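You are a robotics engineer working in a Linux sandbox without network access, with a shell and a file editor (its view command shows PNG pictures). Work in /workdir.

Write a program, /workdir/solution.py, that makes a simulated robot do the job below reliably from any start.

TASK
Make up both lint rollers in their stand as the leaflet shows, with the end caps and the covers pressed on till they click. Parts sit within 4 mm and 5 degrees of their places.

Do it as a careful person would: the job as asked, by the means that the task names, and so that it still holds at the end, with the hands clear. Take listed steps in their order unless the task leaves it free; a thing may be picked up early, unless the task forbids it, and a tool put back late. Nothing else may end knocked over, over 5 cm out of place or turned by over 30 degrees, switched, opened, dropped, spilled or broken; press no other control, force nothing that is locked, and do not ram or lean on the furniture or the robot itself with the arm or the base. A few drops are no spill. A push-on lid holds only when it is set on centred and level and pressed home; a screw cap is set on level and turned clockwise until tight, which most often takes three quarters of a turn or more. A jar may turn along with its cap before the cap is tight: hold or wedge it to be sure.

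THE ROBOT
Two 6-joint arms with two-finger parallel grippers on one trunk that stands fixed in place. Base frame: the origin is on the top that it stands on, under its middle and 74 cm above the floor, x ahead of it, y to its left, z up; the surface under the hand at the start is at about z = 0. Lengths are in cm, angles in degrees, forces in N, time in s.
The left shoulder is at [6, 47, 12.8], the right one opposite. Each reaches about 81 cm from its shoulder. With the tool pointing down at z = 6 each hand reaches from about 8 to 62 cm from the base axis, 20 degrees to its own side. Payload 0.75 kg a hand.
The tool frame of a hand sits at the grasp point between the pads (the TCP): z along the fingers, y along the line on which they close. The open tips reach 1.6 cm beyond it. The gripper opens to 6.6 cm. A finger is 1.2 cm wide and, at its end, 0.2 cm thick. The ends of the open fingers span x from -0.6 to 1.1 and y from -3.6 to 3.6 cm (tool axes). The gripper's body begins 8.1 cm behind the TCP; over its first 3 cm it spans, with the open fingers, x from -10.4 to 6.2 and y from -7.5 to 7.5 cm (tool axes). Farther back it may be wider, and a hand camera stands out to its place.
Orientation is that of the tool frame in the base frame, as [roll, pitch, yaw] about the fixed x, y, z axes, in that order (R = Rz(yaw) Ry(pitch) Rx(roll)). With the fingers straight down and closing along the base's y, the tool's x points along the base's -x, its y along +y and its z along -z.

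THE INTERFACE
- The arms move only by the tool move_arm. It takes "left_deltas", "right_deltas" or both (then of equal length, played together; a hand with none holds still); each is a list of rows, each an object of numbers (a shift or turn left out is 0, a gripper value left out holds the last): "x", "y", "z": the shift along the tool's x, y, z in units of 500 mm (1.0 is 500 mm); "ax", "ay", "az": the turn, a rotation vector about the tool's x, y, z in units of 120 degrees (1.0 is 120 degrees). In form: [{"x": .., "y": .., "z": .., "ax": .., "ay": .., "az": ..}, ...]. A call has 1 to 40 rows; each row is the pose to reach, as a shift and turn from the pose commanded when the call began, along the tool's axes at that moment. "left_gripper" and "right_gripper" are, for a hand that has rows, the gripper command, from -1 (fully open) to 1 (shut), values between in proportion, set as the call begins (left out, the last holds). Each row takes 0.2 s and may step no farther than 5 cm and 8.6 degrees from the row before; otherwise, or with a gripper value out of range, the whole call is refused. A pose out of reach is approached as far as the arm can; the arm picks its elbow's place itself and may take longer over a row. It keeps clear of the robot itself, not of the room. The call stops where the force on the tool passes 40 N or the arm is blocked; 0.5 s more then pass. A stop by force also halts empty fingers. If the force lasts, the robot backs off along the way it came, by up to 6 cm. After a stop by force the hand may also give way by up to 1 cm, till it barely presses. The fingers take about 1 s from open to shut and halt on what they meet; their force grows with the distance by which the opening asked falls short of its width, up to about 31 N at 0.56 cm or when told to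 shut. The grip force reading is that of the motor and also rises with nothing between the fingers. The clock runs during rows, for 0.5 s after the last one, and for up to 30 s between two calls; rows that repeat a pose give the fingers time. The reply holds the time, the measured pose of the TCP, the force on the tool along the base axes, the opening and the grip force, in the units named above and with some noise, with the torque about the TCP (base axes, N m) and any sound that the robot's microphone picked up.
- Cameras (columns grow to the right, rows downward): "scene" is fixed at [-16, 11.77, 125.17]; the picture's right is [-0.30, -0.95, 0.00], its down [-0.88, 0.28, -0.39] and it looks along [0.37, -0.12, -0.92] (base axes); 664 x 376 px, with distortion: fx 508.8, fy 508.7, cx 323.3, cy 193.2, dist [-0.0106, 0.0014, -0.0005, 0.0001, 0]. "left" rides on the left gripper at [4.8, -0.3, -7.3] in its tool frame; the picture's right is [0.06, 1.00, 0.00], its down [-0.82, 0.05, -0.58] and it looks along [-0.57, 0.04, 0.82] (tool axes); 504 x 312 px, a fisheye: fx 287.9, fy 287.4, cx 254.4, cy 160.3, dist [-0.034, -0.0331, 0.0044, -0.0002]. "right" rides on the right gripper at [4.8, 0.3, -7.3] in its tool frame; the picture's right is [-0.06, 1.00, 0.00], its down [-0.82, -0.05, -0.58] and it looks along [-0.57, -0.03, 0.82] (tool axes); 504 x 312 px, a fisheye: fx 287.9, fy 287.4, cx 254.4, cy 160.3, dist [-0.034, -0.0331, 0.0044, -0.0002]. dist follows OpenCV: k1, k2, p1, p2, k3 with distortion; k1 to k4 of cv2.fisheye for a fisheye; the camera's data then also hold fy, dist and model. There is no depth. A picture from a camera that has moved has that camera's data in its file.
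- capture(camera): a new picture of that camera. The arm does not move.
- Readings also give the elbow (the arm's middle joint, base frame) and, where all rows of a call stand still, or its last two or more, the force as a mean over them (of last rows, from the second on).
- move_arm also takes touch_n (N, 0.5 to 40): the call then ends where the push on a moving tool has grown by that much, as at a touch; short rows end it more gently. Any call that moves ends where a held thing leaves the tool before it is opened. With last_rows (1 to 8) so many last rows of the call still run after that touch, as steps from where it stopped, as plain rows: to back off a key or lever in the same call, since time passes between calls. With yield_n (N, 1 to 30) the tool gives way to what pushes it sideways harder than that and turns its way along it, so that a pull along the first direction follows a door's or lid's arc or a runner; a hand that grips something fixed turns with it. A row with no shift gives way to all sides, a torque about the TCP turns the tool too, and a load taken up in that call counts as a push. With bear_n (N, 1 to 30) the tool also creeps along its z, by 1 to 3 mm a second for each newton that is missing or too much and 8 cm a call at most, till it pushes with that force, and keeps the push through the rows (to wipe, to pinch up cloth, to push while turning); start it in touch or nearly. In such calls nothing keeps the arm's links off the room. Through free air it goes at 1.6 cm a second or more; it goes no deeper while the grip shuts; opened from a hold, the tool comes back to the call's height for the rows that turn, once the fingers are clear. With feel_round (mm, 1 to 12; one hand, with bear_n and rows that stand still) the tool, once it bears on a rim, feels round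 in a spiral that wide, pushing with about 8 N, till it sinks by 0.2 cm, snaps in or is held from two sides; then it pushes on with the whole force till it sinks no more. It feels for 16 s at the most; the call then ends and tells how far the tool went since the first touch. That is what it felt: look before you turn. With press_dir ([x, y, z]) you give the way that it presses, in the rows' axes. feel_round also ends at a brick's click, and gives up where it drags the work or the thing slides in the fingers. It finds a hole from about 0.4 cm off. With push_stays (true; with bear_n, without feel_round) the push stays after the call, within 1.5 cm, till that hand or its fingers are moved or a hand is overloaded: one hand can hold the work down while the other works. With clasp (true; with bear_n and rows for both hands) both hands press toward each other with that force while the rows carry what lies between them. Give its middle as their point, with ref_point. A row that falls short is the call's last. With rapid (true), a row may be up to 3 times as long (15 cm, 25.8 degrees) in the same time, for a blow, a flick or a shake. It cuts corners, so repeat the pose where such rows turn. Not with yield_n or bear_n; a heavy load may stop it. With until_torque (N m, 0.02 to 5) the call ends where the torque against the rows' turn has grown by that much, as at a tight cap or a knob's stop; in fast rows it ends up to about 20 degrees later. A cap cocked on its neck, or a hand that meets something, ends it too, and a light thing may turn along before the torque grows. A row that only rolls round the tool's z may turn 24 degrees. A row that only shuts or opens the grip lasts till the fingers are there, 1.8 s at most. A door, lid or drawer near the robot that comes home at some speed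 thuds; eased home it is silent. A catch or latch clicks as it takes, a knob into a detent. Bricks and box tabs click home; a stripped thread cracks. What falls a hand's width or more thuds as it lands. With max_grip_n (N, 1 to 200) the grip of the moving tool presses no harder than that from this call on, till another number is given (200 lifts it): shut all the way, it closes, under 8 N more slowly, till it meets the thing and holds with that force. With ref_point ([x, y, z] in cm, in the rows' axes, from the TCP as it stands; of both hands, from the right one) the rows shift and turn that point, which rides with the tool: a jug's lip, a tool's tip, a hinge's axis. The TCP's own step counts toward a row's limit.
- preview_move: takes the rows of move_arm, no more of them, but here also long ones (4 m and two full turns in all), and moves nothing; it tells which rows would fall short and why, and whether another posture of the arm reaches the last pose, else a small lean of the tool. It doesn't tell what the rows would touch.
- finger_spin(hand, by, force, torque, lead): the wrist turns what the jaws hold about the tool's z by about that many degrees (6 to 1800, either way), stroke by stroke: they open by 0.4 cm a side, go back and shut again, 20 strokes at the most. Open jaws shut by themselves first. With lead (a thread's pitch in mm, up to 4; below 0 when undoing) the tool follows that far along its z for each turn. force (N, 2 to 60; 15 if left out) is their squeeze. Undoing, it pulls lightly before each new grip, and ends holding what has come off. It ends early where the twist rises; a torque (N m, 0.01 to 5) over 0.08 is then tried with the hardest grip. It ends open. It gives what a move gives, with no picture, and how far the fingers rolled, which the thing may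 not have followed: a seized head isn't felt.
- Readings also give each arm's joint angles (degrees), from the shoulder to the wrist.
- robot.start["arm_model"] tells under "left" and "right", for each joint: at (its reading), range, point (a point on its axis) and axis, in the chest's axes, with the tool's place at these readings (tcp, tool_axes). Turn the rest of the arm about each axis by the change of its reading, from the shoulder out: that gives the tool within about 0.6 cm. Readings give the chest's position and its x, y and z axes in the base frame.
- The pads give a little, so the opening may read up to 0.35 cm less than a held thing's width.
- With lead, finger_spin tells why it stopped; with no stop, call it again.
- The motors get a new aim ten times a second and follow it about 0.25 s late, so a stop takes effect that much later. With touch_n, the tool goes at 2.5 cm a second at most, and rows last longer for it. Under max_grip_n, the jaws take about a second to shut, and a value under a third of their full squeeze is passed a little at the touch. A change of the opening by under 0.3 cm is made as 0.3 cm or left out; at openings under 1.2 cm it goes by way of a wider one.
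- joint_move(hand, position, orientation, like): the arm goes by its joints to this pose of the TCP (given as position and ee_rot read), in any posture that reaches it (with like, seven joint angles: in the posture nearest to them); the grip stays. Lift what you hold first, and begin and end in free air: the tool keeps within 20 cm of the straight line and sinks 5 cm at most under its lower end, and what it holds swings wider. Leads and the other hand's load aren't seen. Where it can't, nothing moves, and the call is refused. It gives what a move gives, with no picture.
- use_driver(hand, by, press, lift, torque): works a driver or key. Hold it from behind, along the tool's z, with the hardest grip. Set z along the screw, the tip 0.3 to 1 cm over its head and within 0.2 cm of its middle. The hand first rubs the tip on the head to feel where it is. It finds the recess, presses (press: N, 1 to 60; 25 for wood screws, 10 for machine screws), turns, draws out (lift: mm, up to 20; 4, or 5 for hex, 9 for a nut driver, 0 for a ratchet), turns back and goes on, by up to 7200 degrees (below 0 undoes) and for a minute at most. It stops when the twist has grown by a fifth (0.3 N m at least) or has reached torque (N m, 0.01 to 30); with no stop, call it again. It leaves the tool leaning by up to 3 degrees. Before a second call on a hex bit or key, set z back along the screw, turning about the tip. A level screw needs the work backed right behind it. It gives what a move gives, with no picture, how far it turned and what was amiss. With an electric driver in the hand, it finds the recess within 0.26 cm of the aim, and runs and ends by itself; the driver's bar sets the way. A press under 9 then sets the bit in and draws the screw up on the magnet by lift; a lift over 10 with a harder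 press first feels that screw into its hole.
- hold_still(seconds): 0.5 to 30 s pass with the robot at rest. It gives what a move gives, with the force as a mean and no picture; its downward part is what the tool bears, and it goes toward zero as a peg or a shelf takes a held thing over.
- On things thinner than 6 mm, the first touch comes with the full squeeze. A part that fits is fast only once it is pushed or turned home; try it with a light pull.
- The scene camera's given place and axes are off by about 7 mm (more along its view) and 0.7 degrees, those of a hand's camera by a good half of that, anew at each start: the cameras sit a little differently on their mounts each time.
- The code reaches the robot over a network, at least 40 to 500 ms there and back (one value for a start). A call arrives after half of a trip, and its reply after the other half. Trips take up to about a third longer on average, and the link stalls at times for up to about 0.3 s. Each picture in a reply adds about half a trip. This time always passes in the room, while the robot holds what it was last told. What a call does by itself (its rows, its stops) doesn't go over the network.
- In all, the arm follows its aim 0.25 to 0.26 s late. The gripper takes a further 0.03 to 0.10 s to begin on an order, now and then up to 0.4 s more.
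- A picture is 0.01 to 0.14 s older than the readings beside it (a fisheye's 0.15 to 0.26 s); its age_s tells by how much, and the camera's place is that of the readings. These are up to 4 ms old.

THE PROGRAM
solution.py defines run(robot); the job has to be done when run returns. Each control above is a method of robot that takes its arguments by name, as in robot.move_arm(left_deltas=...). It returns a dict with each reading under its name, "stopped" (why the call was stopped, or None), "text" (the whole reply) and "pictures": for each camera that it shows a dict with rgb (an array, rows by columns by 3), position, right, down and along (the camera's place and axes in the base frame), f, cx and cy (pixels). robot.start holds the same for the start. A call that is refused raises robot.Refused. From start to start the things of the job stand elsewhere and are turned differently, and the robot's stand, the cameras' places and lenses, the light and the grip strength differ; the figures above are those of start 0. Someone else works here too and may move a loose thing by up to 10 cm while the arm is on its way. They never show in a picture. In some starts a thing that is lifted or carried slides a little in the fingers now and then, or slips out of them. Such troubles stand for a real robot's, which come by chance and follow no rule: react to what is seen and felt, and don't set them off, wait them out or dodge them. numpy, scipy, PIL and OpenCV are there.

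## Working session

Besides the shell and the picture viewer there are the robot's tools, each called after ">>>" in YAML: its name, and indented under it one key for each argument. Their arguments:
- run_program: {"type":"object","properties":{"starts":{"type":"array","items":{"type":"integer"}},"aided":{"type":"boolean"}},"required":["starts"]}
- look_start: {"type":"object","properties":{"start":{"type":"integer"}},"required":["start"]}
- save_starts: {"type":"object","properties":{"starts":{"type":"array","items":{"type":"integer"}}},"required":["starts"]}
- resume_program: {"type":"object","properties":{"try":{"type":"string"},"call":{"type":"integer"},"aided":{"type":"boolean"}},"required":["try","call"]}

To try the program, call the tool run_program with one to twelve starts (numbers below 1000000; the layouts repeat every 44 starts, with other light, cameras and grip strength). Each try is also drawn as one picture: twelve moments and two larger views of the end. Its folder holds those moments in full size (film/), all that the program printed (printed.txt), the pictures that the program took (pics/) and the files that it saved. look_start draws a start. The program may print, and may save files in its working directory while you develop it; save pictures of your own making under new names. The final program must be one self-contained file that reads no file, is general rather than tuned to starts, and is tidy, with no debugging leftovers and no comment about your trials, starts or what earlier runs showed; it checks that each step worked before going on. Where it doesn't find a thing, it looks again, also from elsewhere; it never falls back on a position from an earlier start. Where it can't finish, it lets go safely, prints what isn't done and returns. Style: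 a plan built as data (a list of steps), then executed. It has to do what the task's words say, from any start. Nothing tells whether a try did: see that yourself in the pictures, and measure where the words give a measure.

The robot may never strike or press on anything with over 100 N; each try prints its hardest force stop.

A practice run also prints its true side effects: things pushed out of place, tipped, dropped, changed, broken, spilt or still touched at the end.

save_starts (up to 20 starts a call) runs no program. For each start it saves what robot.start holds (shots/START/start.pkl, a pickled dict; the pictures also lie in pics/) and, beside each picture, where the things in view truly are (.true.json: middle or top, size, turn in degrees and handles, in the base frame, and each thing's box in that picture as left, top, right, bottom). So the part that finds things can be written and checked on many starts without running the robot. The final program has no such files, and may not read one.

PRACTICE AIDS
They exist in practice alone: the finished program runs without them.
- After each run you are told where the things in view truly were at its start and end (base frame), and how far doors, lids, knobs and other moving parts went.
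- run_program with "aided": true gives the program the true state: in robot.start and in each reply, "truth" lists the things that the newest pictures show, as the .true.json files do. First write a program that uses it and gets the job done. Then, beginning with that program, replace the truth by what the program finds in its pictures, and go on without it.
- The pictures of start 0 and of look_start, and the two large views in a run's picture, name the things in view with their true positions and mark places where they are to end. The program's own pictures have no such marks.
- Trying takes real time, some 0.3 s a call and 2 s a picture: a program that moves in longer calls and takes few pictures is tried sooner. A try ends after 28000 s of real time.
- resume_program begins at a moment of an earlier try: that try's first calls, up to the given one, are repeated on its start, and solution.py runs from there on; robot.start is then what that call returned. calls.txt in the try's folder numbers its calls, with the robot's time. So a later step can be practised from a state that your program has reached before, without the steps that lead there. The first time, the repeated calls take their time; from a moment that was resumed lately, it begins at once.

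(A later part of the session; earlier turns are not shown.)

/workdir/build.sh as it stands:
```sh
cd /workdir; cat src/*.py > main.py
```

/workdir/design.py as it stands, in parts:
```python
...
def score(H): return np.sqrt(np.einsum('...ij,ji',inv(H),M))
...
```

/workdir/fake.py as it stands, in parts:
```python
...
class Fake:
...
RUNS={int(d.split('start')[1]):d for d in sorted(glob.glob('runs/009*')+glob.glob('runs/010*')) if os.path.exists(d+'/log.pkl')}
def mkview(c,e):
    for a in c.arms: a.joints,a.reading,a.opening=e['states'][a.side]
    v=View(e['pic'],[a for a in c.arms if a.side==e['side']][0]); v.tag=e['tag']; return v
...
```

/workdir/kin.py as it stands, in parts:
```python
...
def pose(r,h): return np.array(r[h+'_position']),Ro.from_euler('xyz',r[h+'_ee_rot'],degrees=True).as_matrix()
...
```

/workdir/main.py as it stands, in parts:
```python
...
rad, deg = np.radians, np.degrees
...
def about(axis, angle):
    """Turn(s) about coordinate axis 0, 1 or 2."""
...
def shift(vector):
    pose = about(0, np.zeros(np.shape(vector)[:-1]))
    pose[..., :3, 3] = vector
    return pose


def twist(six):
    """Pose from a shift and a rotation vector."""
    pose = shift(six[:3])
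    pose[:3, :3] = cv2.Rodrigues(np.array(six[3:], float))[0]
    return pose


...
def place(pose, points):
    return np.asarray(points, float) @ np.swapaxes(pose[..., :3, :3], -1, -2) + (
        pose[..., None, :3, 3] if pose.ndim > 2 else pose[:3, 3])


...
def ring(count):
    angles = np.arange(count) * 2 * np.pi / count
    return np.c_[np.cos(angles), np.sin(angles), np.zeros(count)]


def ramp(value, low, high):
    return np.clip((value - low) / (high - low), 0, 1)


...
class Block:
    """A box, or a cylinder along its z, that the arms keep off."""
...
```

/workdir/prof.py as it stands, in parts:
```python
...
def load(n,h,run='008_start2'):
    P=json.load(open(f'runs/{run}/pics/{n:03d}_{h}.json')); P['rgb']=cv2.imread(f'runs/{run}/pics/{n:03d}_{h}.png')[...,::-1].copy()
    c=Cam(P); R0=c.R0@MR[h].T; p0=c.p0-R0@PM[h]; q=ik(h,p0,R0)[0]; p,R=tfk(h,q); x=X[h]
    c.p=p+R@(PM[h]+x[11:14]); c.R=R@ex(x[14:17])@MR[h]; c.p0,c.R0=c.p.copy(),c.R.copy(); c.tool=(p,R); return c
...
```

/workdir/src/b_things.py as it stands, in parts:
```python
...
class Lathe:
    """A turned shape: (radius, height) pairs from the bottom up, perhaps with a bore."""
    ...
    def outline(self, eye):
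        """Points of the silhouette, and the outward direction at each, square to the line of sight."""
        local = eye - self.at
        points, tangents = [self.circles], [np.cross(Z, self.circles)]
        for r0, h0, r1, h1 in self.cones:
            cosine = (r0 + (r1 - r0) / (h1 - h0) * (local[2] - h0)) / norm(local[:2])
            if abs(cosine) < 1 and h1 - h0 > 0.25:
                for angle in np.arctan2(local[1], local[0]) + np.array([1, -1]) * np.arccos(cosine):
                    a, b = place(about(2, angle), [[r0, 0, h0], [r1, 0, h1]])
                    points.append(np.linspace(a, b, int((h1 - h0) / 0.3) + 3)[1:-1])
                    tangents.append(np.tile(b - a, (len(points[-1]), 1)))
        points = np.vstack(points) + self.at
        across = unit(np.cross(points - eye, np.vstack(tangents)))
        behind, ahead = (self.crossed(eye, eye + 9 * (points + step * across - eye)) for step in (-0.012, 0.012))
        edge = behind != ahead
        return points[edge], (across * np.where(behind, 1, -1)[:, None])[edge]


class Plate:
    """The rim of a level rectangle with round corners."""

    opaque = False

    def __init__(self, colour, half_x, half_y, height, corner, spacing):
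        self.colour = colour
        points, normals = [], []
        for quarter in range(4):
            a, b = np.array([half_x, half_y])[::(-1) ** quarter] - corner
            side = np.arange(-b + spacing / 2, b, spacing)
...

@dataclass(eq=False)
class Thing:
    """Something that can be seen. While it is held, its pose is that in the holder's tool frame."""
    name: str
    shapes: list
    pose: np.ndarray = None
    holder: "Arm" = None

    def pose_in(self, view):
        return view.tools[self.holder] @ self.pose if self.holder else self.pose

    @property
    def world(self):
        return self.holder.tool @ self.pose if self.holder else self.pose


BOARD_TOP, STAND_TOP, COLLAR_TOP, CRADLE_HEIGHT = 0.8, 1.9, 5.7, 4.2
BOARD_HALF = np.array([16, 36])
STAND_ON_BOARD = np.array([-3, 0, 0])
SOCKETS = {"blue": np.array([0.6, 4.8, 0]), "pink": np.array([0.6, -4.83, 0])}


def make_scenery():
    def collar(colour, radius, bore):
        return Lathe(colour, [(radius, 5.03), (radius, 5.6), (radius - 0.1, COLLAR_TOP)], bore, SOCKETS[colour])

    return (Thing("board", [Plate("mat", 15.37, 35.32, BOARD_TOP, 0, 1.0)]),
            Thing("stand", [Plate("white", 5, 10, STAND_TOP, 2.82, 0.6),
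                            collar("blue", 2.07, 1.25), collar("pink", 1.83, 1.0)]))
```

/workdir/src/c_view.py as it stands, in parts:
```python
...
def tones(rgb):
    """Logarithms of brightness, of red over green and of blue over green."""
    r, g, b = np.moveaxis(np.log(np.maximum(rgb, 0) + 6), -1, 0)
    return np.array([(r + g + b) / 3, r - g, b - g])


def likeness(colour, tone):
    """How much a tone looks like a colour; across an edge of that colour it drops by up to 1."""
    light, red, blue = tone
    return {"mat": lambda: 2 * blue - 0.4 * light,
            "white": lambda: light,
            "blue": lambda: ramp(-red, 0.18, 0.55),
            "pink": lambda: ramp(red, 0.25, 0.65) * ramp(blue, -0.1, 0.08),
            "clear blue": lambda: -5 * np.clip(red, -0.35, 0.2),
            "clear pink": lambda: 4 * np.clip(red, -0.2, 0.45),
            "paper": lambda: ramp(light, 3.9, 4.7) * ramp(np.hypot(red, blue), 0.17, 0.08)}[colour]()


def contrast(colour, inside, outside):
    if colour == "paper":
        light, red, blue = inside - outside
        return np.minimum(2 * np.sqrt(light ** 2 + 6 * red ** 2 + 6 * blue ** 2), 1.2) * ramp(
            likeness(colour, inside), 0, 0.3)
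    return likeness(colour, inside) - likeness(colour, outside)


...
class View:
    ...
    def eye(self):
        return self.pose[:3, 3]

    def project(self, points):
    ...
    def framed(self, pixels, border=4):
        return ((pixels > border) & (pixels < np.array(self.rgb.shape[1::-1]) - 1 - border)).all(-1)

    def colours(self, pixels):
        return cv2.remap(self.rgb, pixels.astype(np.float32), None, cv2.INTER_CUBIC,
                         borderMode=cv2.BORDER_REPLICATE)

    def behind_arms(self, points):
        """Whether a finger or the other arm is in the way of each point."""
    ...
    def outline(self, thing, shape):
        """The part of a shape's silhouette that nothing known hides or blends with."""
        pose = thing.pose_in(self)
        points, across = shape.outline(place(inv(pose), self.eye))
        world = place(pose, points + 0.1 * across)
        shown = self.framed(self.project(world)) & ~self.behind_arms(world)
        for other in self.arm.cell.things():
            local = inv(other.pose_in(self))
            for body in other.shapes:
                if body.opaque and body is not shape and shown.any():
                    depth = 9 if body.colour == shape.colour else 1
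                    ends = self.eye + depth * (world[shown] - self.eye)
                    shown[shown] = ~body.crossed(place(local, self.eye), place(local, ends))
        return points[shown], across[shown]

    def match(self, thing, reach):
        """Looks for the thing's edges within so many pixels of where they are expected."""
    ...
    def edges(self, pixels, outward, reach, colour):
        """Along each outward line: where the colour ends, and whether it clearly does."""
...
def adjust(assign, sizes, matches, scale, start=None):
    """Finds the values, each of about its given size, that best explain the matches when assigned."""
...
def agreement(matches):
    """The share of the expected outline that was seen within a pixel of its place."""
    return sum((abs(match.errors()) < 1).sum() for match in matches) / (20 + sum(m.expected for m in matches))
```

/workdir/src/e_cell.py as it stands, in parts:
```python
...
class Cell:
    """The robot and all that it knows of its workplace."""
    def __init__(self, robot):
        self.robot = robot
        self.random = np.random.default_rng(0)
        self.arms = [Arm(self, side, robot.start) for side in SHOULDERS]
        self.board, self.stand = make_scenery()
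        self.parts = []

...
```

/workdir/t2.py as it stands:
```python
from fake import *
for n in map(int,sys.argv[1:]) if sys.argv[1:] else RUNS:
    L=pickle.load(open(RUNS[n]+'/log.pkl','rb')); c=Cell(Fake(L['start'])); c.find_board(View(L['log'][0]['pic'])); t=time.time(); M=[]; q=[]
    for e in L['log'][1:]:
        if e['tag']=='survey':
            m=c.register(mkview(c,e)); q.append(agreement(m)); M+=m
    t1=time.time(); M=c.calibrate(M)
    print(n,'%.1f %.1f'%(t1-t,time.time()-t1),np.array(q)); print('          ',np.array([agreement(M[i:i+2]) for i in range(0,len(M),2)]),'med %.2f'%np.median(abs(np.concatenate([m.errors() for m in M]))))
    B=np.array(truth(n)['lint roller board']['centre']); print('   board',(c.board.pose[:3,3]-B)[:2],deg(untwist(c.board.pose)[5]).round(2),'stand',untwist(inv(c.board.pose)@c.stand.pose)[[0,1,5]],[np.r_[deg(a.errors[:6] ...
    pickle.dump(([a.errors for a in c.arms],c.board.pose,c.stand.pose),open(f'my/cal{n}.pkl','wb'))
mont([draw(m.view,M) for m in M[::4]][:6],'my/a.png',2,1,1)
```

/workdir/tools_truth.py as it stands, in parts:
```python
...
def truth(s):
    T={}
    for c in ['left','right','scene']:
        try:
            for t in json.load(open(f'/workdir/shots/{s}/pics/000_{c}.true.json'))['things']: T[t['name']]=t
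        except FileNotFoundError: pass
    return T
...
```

View /workdir/my/a.png

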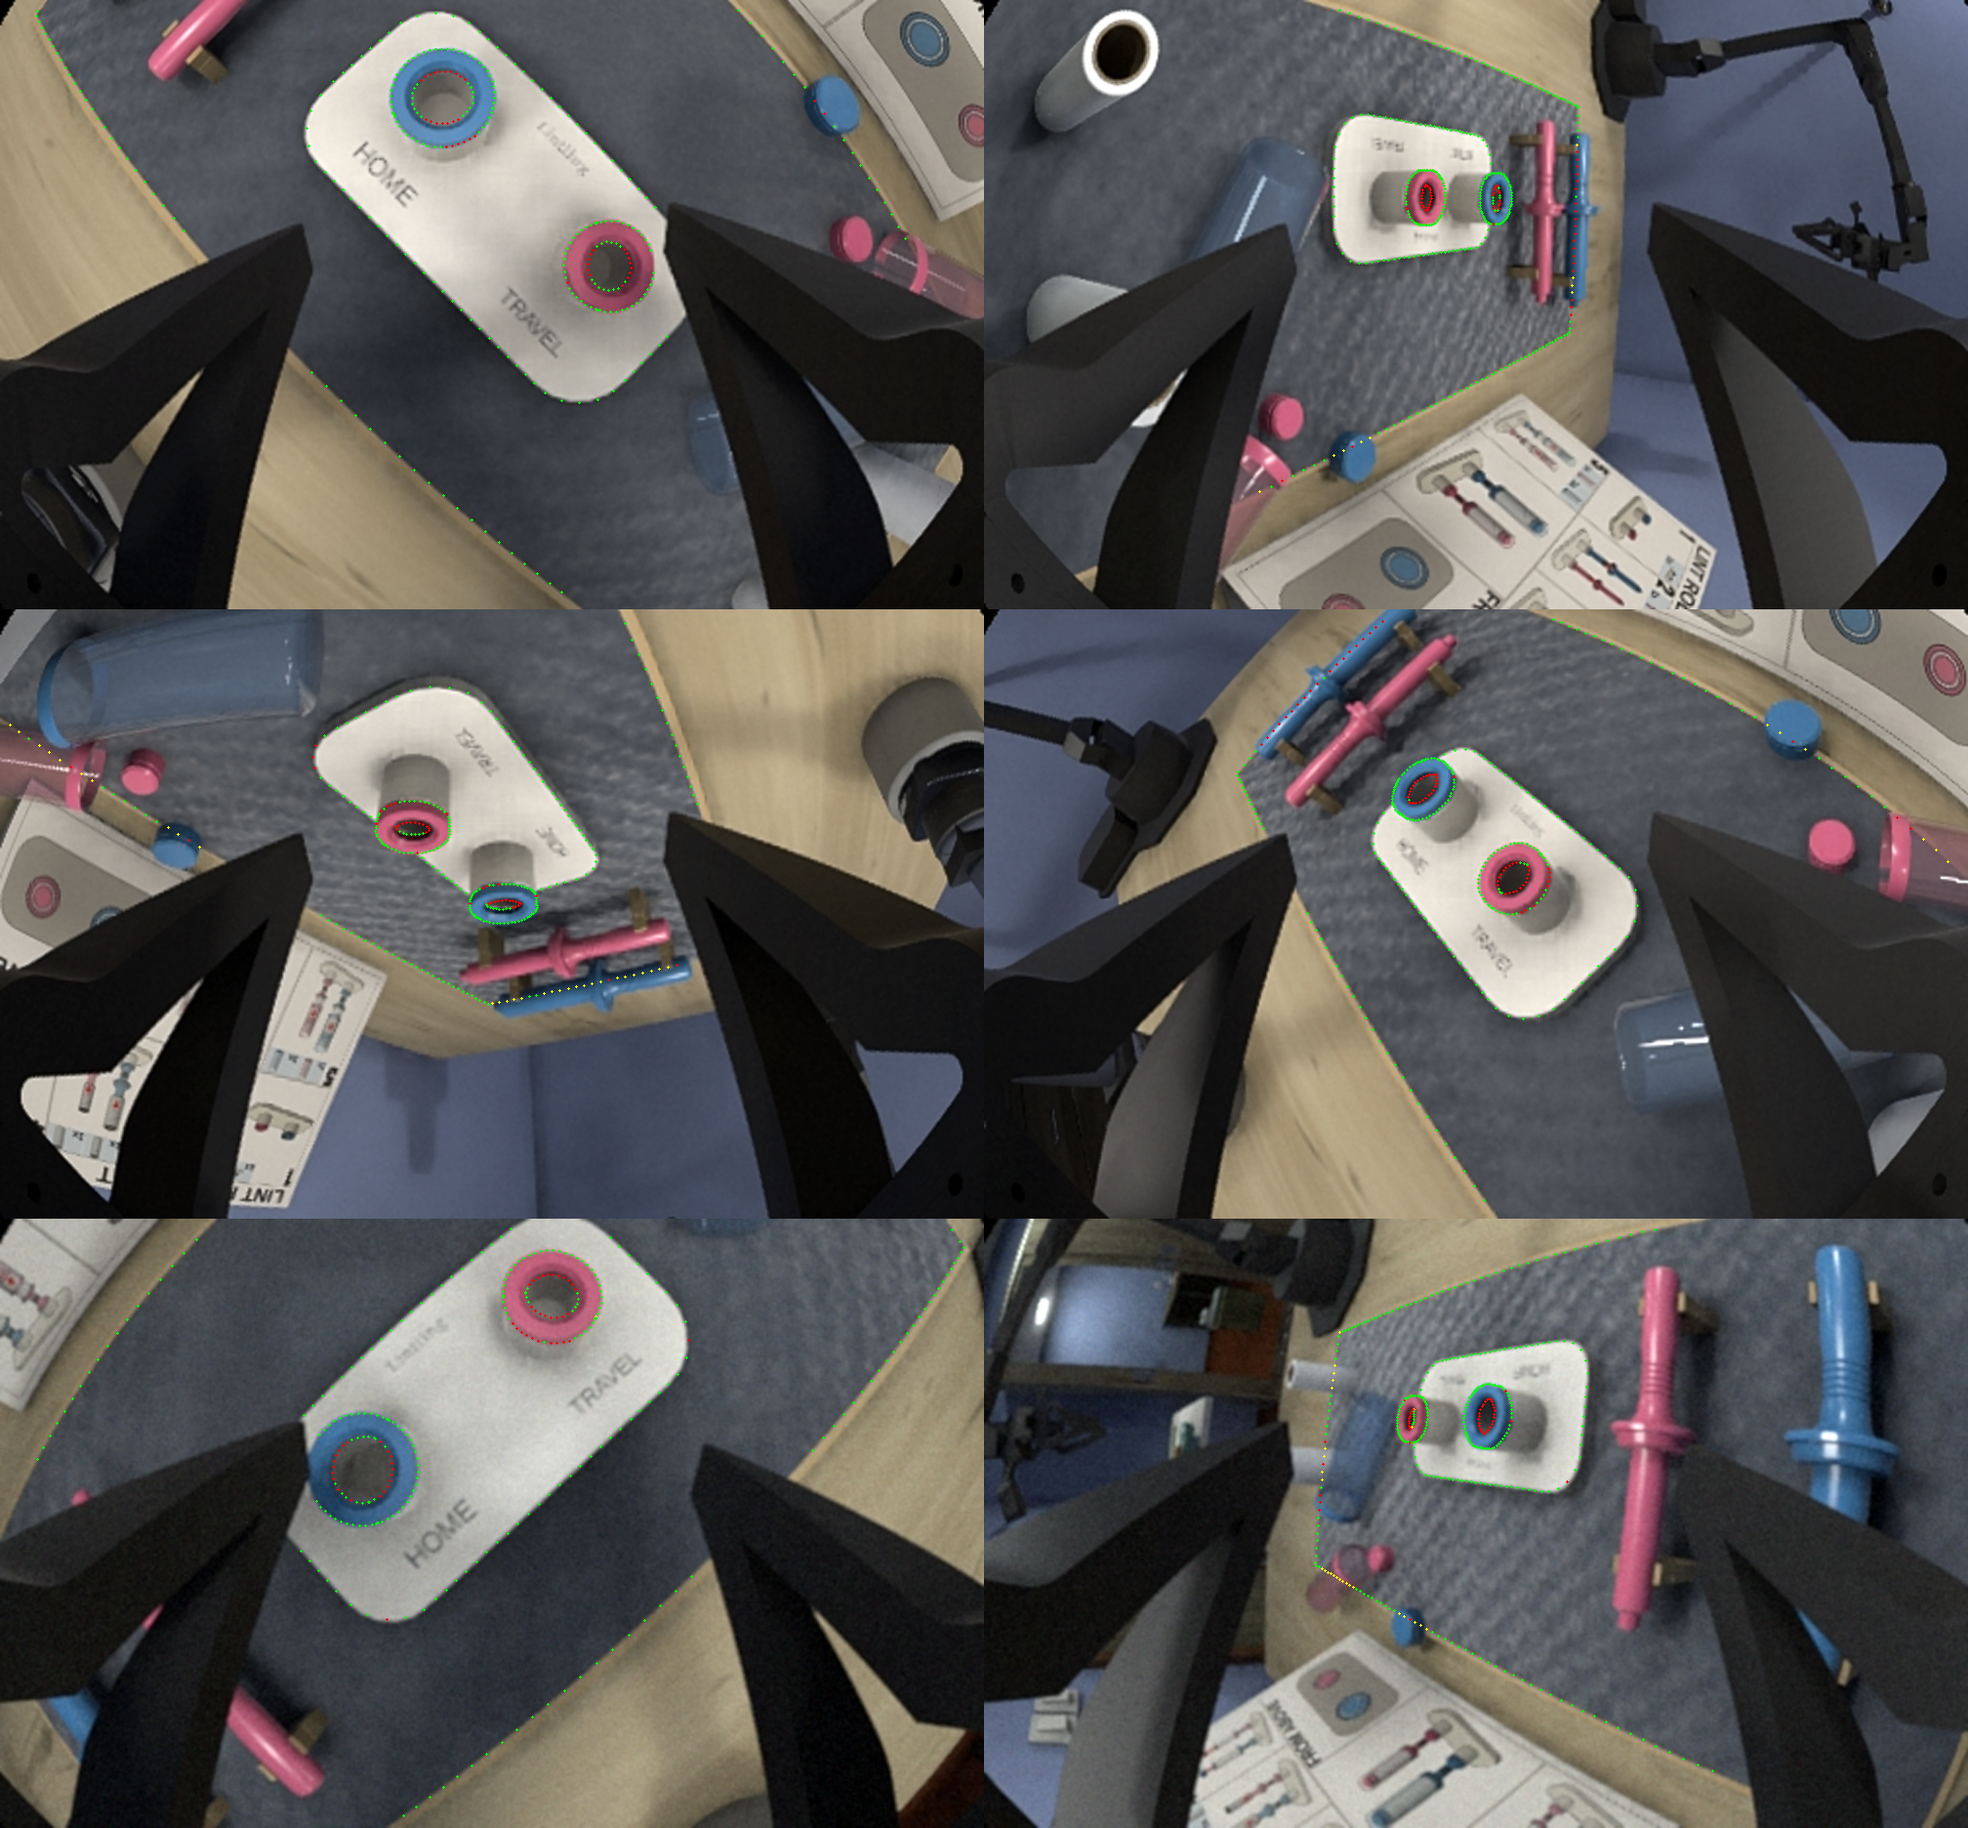

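```bash
cd /workdir; python3 - <<'E'
s=open('/workdir/src/b_things.py').read()
s=s.replace('''    def collar(colour, radius, bore):
        return Lathe(colour, [(radius, 5.03), (radius, 5.6), (radius - 0.1, COLLAR_TOP)], bore, SOCKETS[colour])
''','''    def collar(colour, radius):
        return Lathe(colour, [(radius, 5.03), (radius, 5.6), (radius - 0.1, COLLAR_TOP)], at=SOCKETS[colour])
''').replace('''            Thing("stand", [Plate("white", 5, 10, STAND_TOP, 2.82, 0.6),
                            collar("blue", 2.07, 1.25), collar("pink", 1.83, 1.0)]))''','''            Thing("stand", [Plate("white", 5, 10, STAND_TOP, 2.82, 0.6), collar("blue", 2.07), collar("pink", 1.83)]))''')
s+='''

@dataclass(eq=False)
class Part(Thing):
    """A part of a roller. Its z points up once it is in place, with the origin at its lower end."""
    kind: str = ""
    colour: str = ""
    stack: list = None
    fitted: bool = False

    def __post_init__(self):
        self.radius = max(radius for radius, _, _ in self.stack)
        self.length = self.stack[-1][2]

    def blocks(self):
        return [Block(self.world @ shift(Z * (low + high) / 2), (radius, radius, (high - low) / 2), True)
                for radius, low, high in self.stack]

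    def balls(self):
        balls = []
        for radius, low, high in self.stack:
            inset = min(0.7 * radius, (high - low) / 2)
            balls += [[0, 0, h, radius] for h in np.linspace(low + inset, high - inset, int((high - low) / radius) + 1)]
        return np.array(balls)


FLANGE_TOP, BOSS_TOP, STUD_HEIGHT = 8.97, 9.6, 0.8


def make_roller(size, colour, grip, spindle, flange, roll_length):
    """The four parts of one roller, from the radii of its handle."""
    top, roll, cap, clear = BOSS_TOP + roll_length + 0.2, flange - 0.55, flange - 0.85, f"clear {colour}"
    handle = [(grip - 0.4, 0), (grip - 0.12, 0.2), (grip, 0.6), (grip, 4), (grip - 0.11, 5.3), (grip - 0.11, 7.2),
              (grip, 7.95), (grip + 0.33, 8.55), (flange, 8.55), (flange, FLANGE_TOP), (flange - 0.4, FLANGE_TOP),
              (flange - 0.4, 9.45), (flange - 0.55, BOSS_TOP), (spindle, BOSS_TOP), (spindle, top - 0.2),
              (spindle - 0.15, top), (0.55, top), (0.55, top + STUD_HEIGHT - 0.1), (0.45, top + STUD_HEIGHT)]
    cover_length = roll_length + 3
    models = {
        "handle": ([Lathe(colour, handle)],
                   [(grip, 0, 8.2), (flange, 8.2, BOSS_TOP), (spindle, BOSS_TOP, top + STUD_HEIGHT)]),
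        "roll": ([Lathe("paper", [(roll, 0), (roll, roll_length)])], [(roll, 0, roll_length)]),
        "cap": ([Lathe(colour, [(cap, 0), (cap, 1.4), (cap - 0.2, 1.6)])], [(cap, 0, 1.6)]),
        "cover": ([Lathe(colour, [(flange, 0), (flange, 0.9)], bore=flange - 0.15),
                   Lathe(clear, [(flange - 0.05, 0.9), (flange - 0.05, cover_length)], opaque=False)],
                  [(flange, 0, cover_length)])}
    return [Part(f"{size} {kind}", shapes, kind=kind, colour=colour, stack=stack)
            for kind, (shapes, stack) in models.items()]
'''
open('/workdir/src/b_things.py','w').write(s)
s=open('/workdir/src/e_cell.py').read()
s=s.replace('self.parts = []','''self.parts = (make_roller("small", "pink", 0.95, 1.0, 2.15, 8)
                      + make_roller("large", "blue", 1.2, 1.32, 2.65, 10))''')
open('/workdir/src/e_cell.py','w').write(s)
E
sh build.sh; python3 t2.py | grep med
cat >> fake.py <<'E'
NAMES={'handle':'roller handle','roll':'sticky roll','cap':'end cap','cover':'roller cover'}
def loadrun(n):
    L=pickle.load(open(RUNS[n]+'/log.pkl','rb')); c=Cell(Fake(L['start'])); e,c.board.pose,c.stand.pose=pickle.load(open(f'my/cal{n}.pkl','rb'))
    for a,x in zip(c.arms,e): a.errors=x
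    V=[mkview(c,e) for e in L['log'][1:]]; T=truth(n); W=c.board.pose@shift(-np.array(T['lint roller board']['centre'])*[1,1,0])
    for p in c.parts: p.t=T[p.name.split()[0]+' '+NAMES[p.kind]]; p.c=place(W,p.t['centre'])
    return c,V
def sample(v,P):
    u=v.project(P); ok=v.framed(u)&~v.behind_arms(P); return v.colours(u[None])[0][ok]
E
cat > t3.py <<'E'
from fake import *
for n in RUNS:
    c,V=loadrun(n); g=np.array(list(itertools.product(np.arange(-14,14.1,2),np.arange(-34,34.1,2),[.8])))
    for a in c.arms:
        W=[v for v in V if v.arm is a]
        def st(P,q=50): 
            t=tones(np.vstack([sample(v,P) for v in W])); return np.percentile(t,q,axis=1).T if t.size else np.zeros(3)
        P={p.name:p for p in c.parts}
        print(n,a.side[0],'mat',st(place(c.board.pose,g)),'stand',st(place(c.stand.pose,ring(20)*[4,8,0]+[0,0,1.9])),'wood',st(place(c.board.pose,[[-19,y,0] for y in range(-20,20,2)])),'roll',st(P['large roll'].c+ring(6)*.3,[15,85]).ravel(),'blue',st(P['large cap'].c[None]),'cov',st(P['large cover'].c+ring(6)*.5)[1:],st(P['small cover'].c+ring(6)*.5)[1:])
E
python3 t3.py
```

```text
           [0.86 0.86 0.84 0.86 0.79 0.82 0.8  0.79 0.89 0.84 0.84 0.85 0.81 0.79 0.81 0.64] med 0.18
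           [0.88 0.89 0.82 0.83 0.76 0.8  0.79 0.8  0.89 0.9  0.84 0.84 0.81 0.73 0.81 0.66] med 0.19
           [0.89 0.88 0.86 0.83 0.79 0.8  0.81 0.78 0.88 0.79 0.85 0.81 0.81 0.83 0.83 0.68] med 0.18
           [0.86 0.84 0.88 0.86 0.78 0.85 0.8  0.78 0.92 0.87 0.81 0.83 0.77 0.75 0.8  0.77] med 0.17
           [0.87 0.87 0.8  0.81 0.74 0.81 0.83 0.81 0.86 0.87 0.78 0.85 0.82 0.88 0.76 0.62] med 0.23
           [0.91 0.9  0.87 0.83 0.81 0.84 0.81 0.81 0.9  0.86 0.84 0.83 0.79 0.79 0.84 0.69] med 0.19
           [0.92 0.88 0.9  0.86 0.79 0.85 0.8  0.8  0.91 0.87 0.86 0.87 0.78 0.8  0.83 0.66] med 0.18
           [0.88 0.86 0.88 0.86 0.76 0.82 0.82 0.8  0.89 0.84 0.75 0.8  0.8  0.74 0.81 0.74] med 0.19
           [0.9  0.89 0.82 0.85 0.79 0.83 0.8  0.8  0.9  0.87 0.86 0.86 0.81 0.76 0.82 0.66] med 0.21
           [0.9  0.88 0.85 0.84 0.77 0.85 0.82 0.8  0.88 0.82 0.84 0.83 0.82 0.8  0.83 0.71] med 0.19
11 l mat [ 4.41 -0.   -0.02] stand [ 5.08  0.05 -0.11] wood [ 4.87  0.12 -0.28] roll [ 4.56  5.22  0.01  0.06 -0.11 -0.07] blue [ 4.64 -0.43  0.21] cov [-0.11  0.09] [0.29 0.01]
11 r mat [ 4.31 -0.03 -0.02] stand [ 5.03  0.03 -0.13] wood [ 4.86  0.1  -0.29] roll [ 4.9   5.17 -0.01 -0.   -0.07 -0.05] blue [ 4.59 -0.49  0.21] cov [-0.12  0.07] [ 0.21 -0.01]
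12 l mat [4.4  0.04 0.01] stand [ 5.04  0.08 -0.09] wood [ 4.84  0.16 -0.26] roll [ 4.69  4.79  0.05  0.07 -0.03 -0.01] blue [ 4.58 -0.32  0.2 ] cov [-0.08  0.12] [ 0.39 -0.05]
12 r mat [ 4.2   0.03 -0.01] stand [ 4.93  0.08 -0.12] wood [ 4.7   0.16 -0.29] roll [ 4.24  4.82  0.01  0.07 -0.08 -0.02] blue [ 4.48 -0.33  0.18] cov [-0.08  0.08] [ 0.32 -0.04]
15 l mat [ 4.4  -0.03  0.02] stand [ 5.03  0.02 -0.07] wood [ 4.82  0.09 -0.25] roll [ 4.6   4.76 -0.02  0.02 -0.02  0.  ] blue [ 4.57 -0.5   0.27] cov [-0.12  0.09] [ 0.3 -0. ]
15 r mat [ 4.29 -0.06  0.03] stand [ 5.04 -0.01 -0.08] wood [ 4.81  0.07 -0.25] roll [ 4.28  4.69 -0.07 -0.02 -0.03  0.03] blue [ 4.57 -0.54  0.26] cov [-0.14  0.07] [0.18 0.06]
22 l mat [ 4.58 -0.03  0.03] stand [ 5.17  0.02 -0.06] wood [ 4.96  0.08 -0.23] roll [ 5.26  5.4  -0.01 -0.   -0.03 -0.01] blue [ 4.75 -0.48  0.28] cov [-0.13  0.11] [ 0.31 -0.01]
22 r mat [ 4.25  0.04 -0.02] stand [ 4.91  0.09 -0.12] wood [ 4.76  0.17 -0.3 ] roll [ 5.13  5.24  0.06  0.07 -0.08 -0.07] blue [ 4.54 -0.44  0.22] cov [-0.04  0.02] [0.27 0.  ]
24 l mat [ 4.41 -0.01  0.05] stand [ 5.09  0.04 -0.05] wood [ 4.88  0.11 -0.22] roll [ 4.66  4.88  0.02  0.03 -0.01  0.03] blue [ 4.61 -0.48  0.28] cov [-0.11  0.14] [0.22 0.11]
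24 r mat [ 4.27 -0.05  0.08] stand [ 5.    0.01 -0.03] wood [ 4.82  0.08 -0.19] roll [ 4.29  4.51 -0.02  0.02 -0.    0.06] blue [ 4.53 -0.51  0.31] cov [-0.14  0.18] [0.18 0.1 ]
35 l mat [ 4.45 -0.03  0.05] stand [ 5.09  0.02 -0.05] wood [ 4.91  0.09 -0.22] roll [ 4.69  4.99 -0.02  0.01  0.    0.03] blue [ 4.67 -0.51  0.3 ] cov [-0.16  0.18] [0.32 0.04]
35 r mat [ 4.35 -0.06  0.07] stand [ 5.04 -0.   -0.04] wood [ 4.88  0.07 -0.21] roll [ 3.44  4.86 -0.05  0.01 -0.04  0.02] blue [ 4.63 -0.51  0.3 ] cov [-0.16  0.16] [0.17 0.07]
39 l mat [ 4.37 -0.01  0.03] stand [ 5.03  0.04 -0.07] wood [ 4.82  0.11 -0.24] roll [ 4.76  4.88  0.02  0.04 -0.02  0.01] blue [ 4.57 -0.5   0.27] cov [-0.11  0.14] [0.28 0.08]
39 r mat [ 4.33 -0.01  0.03] stand [ 5.03  0.04 -0.08] wood [ 4.88  0.11 -0.25] roll [ 4.9   5.07  0.01  0.02 -0.04 -0.02] blue [ 4.59 -0.47  0.27] cov [-0.11  0.13] [0.21 0.06]
40 l mat [ 4.36 -0.09  0.12] stand [ 5.01 -0.03  0.01] wood [ 4.85  0.03 -0.15] roll [ 4.51  4.76 -0.08 -0.03  0.06  0.1 ] blue [ 4.48 -0.56  0.34] cov [-0.21  0.24] [0.15 0.18]
40 r mat [ 4.28 -0.1   0.12] stand [ 4.96 -0.05  0.  ] wood [ 4.8   0.02 -0.16] roll [ 4.4   4.71 -0.09 -0.06  0.04  0.08] blue [ 4.54 -0.56  0.37] cov [-0.2   0.21] [0.14 0.13]
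43 l mat [ 4.36 -0.01  0.08] stand [ 5.01  0.03 -0.02] wood [ 4.87  0.1  -0.19] roll [ 4.82  4.93 -0.01  0.01  0.03  0.04] blue [ 4.58 -0.47  0.31] cov [-0.12  0.18] [0.22 0.12]
43 r mat [ 4.32 -0.02  0.02] stand [ 5.05  0.04 -0.09] wood [ 4.86  0.11 -0.26] roll [ 4.72  5.05  0.    0.02 -0.05 -0.03] blue [ 4.6  -0.47  0.24] cov [-0.12  0.12] [0.21 0.03]
8 l mat [ 4.33 -0.05  0.07] stand [ 4.98  0.   -0.03] wood [ 4.79  0.07 -0.2 ] roll [ 4.58  4.82 -0.04 -0.02  0.02  0.05] blue [ 4.45 -0.49  0.28] cov [-0.19  0.21] [0.26 0.07]
8 r mat [ 4.32 -0.03  0.06] stand [ 5.04  0.03 -0.05] wood [ 4.86  0.1  -0.22] roll [ 4.6   4.9  -0.02 -0.   -0.    0.02] blue [ 4.5  -0.47  0.29] cov [-0.13  0.15] [0.24 0.01]
```

```bash
cd /workdir; python3 - <<'E'
s=open('/workdir/src/b_things.py').read()
s=s.replace('''        "roll": ([Lathe("paper", [(roll, 0), (roll, roll_length)])], [(roll, 0, roll_length)]),''','''        "roll": ([Lathe("paper", [(roll, 0), (roll, roll_length)])]
                 + [Lathe("core", [(spindle + 0.25, h), (spindle + 0.25, h + 0.02)], opaque=False)
                    for h in (-0.02, roll_length)], [(roll, 0, roll_length)]),''')
s=s.replace('''        return np.array(balls)


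FLANGE_TOP''','''        return np.array(balls)

    def rests(self):
        """The poses in which it may rest, with its middle over the origin."""
        heights = {"handle": [CRADLE_HEIGHT - BOARD_TOP, self.radius]}.get(self.kind, [self.radius])
        yaws = rad(np.arange(0, 180 if self.kind in ("roll", "cap") else 360, 30 if self.kind == "cap" else 10))
        return [shift(0 * Z)] * (self.kind in ("roll", "cap")) + [
            shift(height * Z) @ about(2, yaw) @ about(1, np.pi / 2) @ shift(-self.length / 2 * Z)
            for height in heights for yaw in yaws]


FLANGE_TOP''')
s=s.replace('''        return points[edge], (across * np.where(behind, 1, -1)[:, None])[edge]
''','''        return points[edge], (across * np.where(behind, 1, -1)[:, None])[edge]

    def probes(self):
        """Points in the shape, and points just outside it."""
        low, high = self.profile[[0, -1], 1]
        heights = np.linspace(low, high, int((high - low) / 1.3) + 3)[1:-1]
        radii = np.interp(heights, self.profile[:, 1], self.profile[:, 0])[:, None, None]
        lifts, spokes = heights[:, None, None] * Z, ring(12 if self.bore else 6)
        inside = np.maximum(0.65 * radii, self.bore) * spokes + lifts
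        outside = np.vstack([*((radii + 1.1) * spokes + lifts), 0.5 * spokes + (low - 1.2) * Z,
                             0.5 * spokes + (high + 1.2) * Z])
        return inside.reshape(-1, 3), outside
''')
open('/workdir/src/b_things.py','w').write(s)
s=open('/workdir/src/c_view.py').read()
s=s.replace('''            "paper": lambda: ramp(light, 3.9, 4.7) * ramp(np.hypot(red, blue), 0.17, 0.08)}[colour]()''','''            "core": lambda: ramp(light, 4.9, 3.5),
            "paper": lambda: ramp(light, 4.0, 5.0) * ramp(np.hypot(red, blue), 0.17, 0.08)}[colour]()''')
s=s.replace('''            likeness(colour, inside), 0, 0.3)''','''            likeness(colour, inside), 0, 0.1)''')
s=s.replace("depth = 9 if body.colour == shape.colour else 1","depth = 9 if body.colour == shape.colour else 0.985")
s+='''

def fit(thing, views, doubt):
    """Corrects a pose that may be so many cm off by the thing's edges. Tells how well they then agree."""
    start, values = thing.pose, None
    if isinstance(thing, Part):
        middle, free = shift(thing.length / 2 * Z), [0, 1, 2, 3, 4]
        sizes = doubt * np.r_[1, 1, 1, [min(0.25, 1.5 / thing.length)] * 2]
    else:
        middle, free, sizes = np.eye(4), [0, 1, 2, 5], doubt * np.r_[1, 1, 0.3, 0.1]

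    def assign(numbers):
        thing.pose = start @ middle @ twist(numbers @ np.eye(6)[free]) @ inv(middle)

    for reach in doubt * np.array([1, 0.6, 0.3, 0.1]):
        scales = [view.focal[0] / norm((thing.pose_in(view) @ middle)[:3, 3] - view.eye) for view in views]
        matches = [view.match(thing, np.clip(reach * scale, 2.5, 25)) for view, scale in zip(views, scales)]
        values = adjust(assign, sizes, matches, max(0.6, reach * np.median(scales) / 4), values)
    return agreement(matches)


class Haze:
    """The space over the table in small cubes, each with the colours that the views show there."""

    STEP, LEVELS, RIM = 0.5, 25, 24
    COLOURS = ("blue", "pink", "clear blue", "clear pink", "paper", "core")

    def __init__(self, cell, views, low, high):
        self.ground = np.stack(np.meshgrid(*map(np.arange, low, high, [self.STEP] * 2), 0, indexing="ij"), -1)[:, :, 0]
        self.ground[..., 2] = cell.support(self.ground)
        points = self.ground + np.arange(self.LEVELS)[:, None, None, None] * self.STEP * Z
        coarse = points[::3, ::3, ::3]
        total, count = np.zeros(points.shape[:3] + (len(self.COLOURS),), np.float32), np.zeros(points.shape[:3])
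        for view in views:
            tone, pixels = tones(cv2.GaussianBlur(view.rgb, (0, 0), 0.8)), view.project(points)
            hidden = view.behind_arms(coarse.reshape(-1, 3)).reshape(coarse.shape[:3])
            hidden = np.kron(hidden, np.ones((3, 3, 3), bool))[tuple(map(slice, count.shape))]
            shown = view.framed(pixels) & ~hidden
            columns, rows = np.rint(pixels[shown]).astype(int).T
            total[shown] += np.stack([likeness(colour, tone) for colour in self.COLOURS], -1)[rows, columns]
            count += shown
        padding = [(0, 0), (self.RIM, self.RIM), (self.RIM, self.RIM)]
        self.shares = {colour: np.pad(total[..., i] / (count + 0.3).astype(np.float32), padding, "edge")
                       for i, colour in enumerate(self.COLOURS)}
        self.seen = count[3] >= 2

    def mean_at(self, colour, offsets):
        """For every spot on the ground, the mean share of a colour at these offsets from it."""
        cubes = np.rint(offsets / self.STEP).astype(int) + [self.RIM, self.RIM, 0]
        cubes, (rows, columns) = cubes[(cubes[:, 2] >= 0) & (cubes[:, 2] < self.LEVELS)], self.seen.shape
        return sum(self.shares[colour][k, i:i + rows, j:j + columns] for i, j, k in cubes) / max(len(cubes), 1)

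    def guesses(self, part, allowed, count=5):
        """The likeliest resting poses of a part, each with its score."""
        rests, scores = part.rests(), []
        for rest in rests:
            probes = [(shape.colour, *(place(rest, points) for points in shape.probes())) for shape in part.shapes]
            scores.append(sum(self.mean_at(colour, inside) - self.mean_at(colour, outside)
                              for colour, inside, outside in probes if inside[:, 2].max() > 0.3))
        scores = np.where(self.seen & allowed, scores, -9)
        axes = np.array(rests)[:, :3, 2]
        for _ in range(count):
            k, i, j = np.unravel_index(np.argmax(scores), scores.shape)
            yield shift(self.ground[i, j]) @ rests[k], scores[k, i, j]
            near = norm(self.ground - self.ground[i, j], axis=-1) < 3
            scores[(axes @ axes[k] > 0.7)[:, None, None] & near] = -9
'''
s=s.replace("        self.ground = np.stack(np.meshgrid(*map(np.arange, low, high, [self.STEP] * 2), 0, indexing=\"ij\"), -1)[:, :, 0]","        self.ground = np.stack(np.meshgrid(*map(np.arange, low, high, [self.STEP] * 2), 0.0, indexing=\"ij\"),\n                               -1)[:, :, 0]")
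open('/workdir/src/c_view.py','w').write(s)
s=open('/workdir/src/e_cell.py').read()
s+='''
    def support(self, points):
        """Height of the board, or of the table, under each point."""
        return BOARD_TOP * (abs(place(inv(self.board.pose), points)[..., :2]) < BOARD_HALF).all(-1)

    def balance_colours(self, views):
        """Takes each camera's colour cast out of its pictures, by the colour of the mat."""
        spots = place(self.board.pose, list(itertools.product(range(-14, 15, 2), range(-34, 35, 2), [BOARD_TOP])))
        for arm in self.arms:
            own = [view for view in views if view.arm is arm]
            mat = np.vstack([view.colours(view.project(spots)[None])[0][
                view.framed(view.project(spots)) & ~view.behind_arms(spots)] for view in own])
            light, red, blue = np.median(tones(mat), axis=1) - MAT_TONE
            arm.colour_cast = np.exp(light + np.array([red, 0, blue]) - (red + blue) / 3)
            for view in own:
                view.rgb /= arm.colour_cast.astype(np.float32)
'''
open('/workdir/src/e_cell.py','w').write(s)
s=open('/workdir/src/b_things.py').read()
s=s.replace("STAND_ON_BOARD =","MAT_TONE = np.array([4.35, -0.03, 0.05])\nSTAND_ON_BOARD =")
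open('/workdir/src/b_things.py','w').write(s)
E
sh build.sh
cat > t4.py <<'E'
from fake import *
for n in map(int,sys.argv[1:]) if sys.argv[1:] else RUNS:
    c,V=loadrun(n); c.balance_colours(V); t=time.time(); H=Haze(c,V,(0,-54),(c.board.pose[0,3]+21,46)); print('start',n,'haze %.1f'%(time.time()-t))
    for kind in ('handle','cover','roll','cap'):
      for p in [p for p in c.parts[::-1] if p.kind==kind]:
        t=time.time(); R=[]; ok=(abs(place(inv(c.stand.pose),H.ground)[...,:2])>[5.5,10.5]).any(-1)
        for pose,sc in H.guesses(p,ok,3):
            p.pose=pose; mid=place(pose,p.length/2*Z)
            W=[v for v in V if v.framed(v.project(mid),15) and not v.behind_arms(mid[None])[0]]; W.sort(key=lambda v:norm(v.eye-mid)); W=W[:6]
            q=fit(p,W,.8) if W else 0; R.append((q,sc,p.pose,len(W)))
        q,sc,p.pose,k=max(R,key=lambda r:r[0]+.3*r[1]); p.views=W
        print('  %-13s'%p.name,' '.join('%.2f/%.2f'%r[:2] for r in R),k,'err',place(p.pose,p.length/2*Z)-p.c,'ax',p.pose[:3,2],'%.1fs'%(time.time()-t))
    pickle.dump({p.name:p.pose for p in c.parts},open(f'my/parts{n}.pkl','wb'))
E
python3 t4.py 11 12 15
```

```text
start 11 haze 3.4
  large handle  0.29/0.37 0.72/0.37 0.24/0.30 6 err [-0.03 -0.03 -0.04] ax [ 1.  0. -0.] 0.5s
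  small handle  0.43/0.63 0.78/0.63 0.22/0.48 6 err [-0.05 -0.01 -0.06] ax [ 1.  0. -0.] 0.5s
  large cover   0.11/0.76 0.20/0.71 0.14/0.69 6 err [-10.63  43.79  -0.46] ax [-0.98  0.16 -0.09] 0.5s
  small cover   0.08/0.87 0.07/0.86 0.11/0.84 6 err [16.68 26.31 -0.61] ax [0.89 0.38 0.27] 0.5s
  large roll    0.74/0.68 0.17/0.51 0.33/0.49 3 err [-0.05 -0.09  0.12] ax [-0.06  1.    0.02] 0.3s
  small roll    0.38/0.56 0.64/0.53 0.19/0.51 3 err [ 17.56 -17.26  -3.13] ax [-0.02  1.    0.1 ] 0.3s
  large cap     0.70/0.60 0.61/0.44 0.64/0.43 6 err [-0.01 -0.07 -0.03] ax [-0.22 -0.07  0.97] 0.3s
  small cap     0.77/0.84 0.66/0.82 0.69/0.81 6 err [ 0.04 -0.07 -0.03] ax [0.02 0.01 1.  ] 0.3s
start 12 haze 3.1
  large handle  0.77/0.37 0.27/0.37 0.25/0.31 6 err [-0.03 -0.11 -0.06] ax [ 1.  0. -0.] 0.5s
  small handle  0.45/0.63 0.76/0.63 0.23/0.47 6 err [-0.07  0.02 -0.04] ax [1.   0.01 0.01] 0.5s
  large cover   0.11/0.77 0.08/0.71 0.13/0.70 6 err [-3.69 33.23 -0.44] ax [ 0.91  0.39 -0.13] 0.5s
  small cover   0.12/0.87 0.07/0.86 0.10/0.82 6 err [ 9.38 32.59 -1.16] ax [-0.97  0.13 -0.2 ] 0.5s
  large roll    0.13/0.48 0.76/0.46 0.26/0.43 6 err [-0.02 -0.08 -0.07] ax [-0. -0.  1.] 0.6s
  small roll    0.66/0.50 0.33/0.50 0.37/0.47 6 err [-0.01 -0.09 -0.02] ax [-0.01 -0.    1.  ] 0.6s
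  large cap     0.83/0.52 0.56/0.35 0.56/0.32 6 err [ 0.08 -0.07 -0.06] ax [0.45 0.01 0.89] 0.3s
  small cap     0.56/0.81 0.81/0.81 0.67/0.79 6 err [-0.02 -0.02 -0.01] ax [-0.04  0.    1.  ] 0.3s
start 15 haze 2.7
  large handle  0.75/0.38 0.28/0.37 0.26/0.30 6 err [-0.03  0.1  -0.14] ax [1.   0.01 0.  ] 0.5s
  small handle  0.49/0.62 0.78/0.61 0.26/0.44 6 err [-0.05  0.08 -0.05] ax [1.   0.01 0.  ] 0.4s
  large cover   0.13/0.77 0.12/0.76 0.12/0.69 6 err [-15.46  43.67   0.14] ax [-0.93  0.34 -0.12] 0.5s
  small cover   0.07/0.87 0.06/0.84 0.07/0.83 6 err [-7.26 50.26 -1.5 ] ax [-0.8   0.49 -0.34] 0.5s
  large roll    0.20/0.85 0.23/0.83 0.21/0.43 6 err [-17.44  -3.67  -4.36] ax [ 1.   -0.08 -0.01] 0.6s
  small roll    0.64/0.99 0.64/0.92 0.31/0.48 6 err [0.03 0.06 0.02] ax [ 1.   -0.05  0.04] 0.5s
  large cap     0.82/0.68 0.60/0.50 0.73/0.50 6 err [ 0.03 -0.02 -0.03] ax [-0.02 -0.01  1.  ] 0.3s
  small cap     0.58/0.74 0.57/0.71 0.73/0.70 6 err [0.02 0.05 0.01] ax [0.02 0.01 1.  ] 0.3s
```

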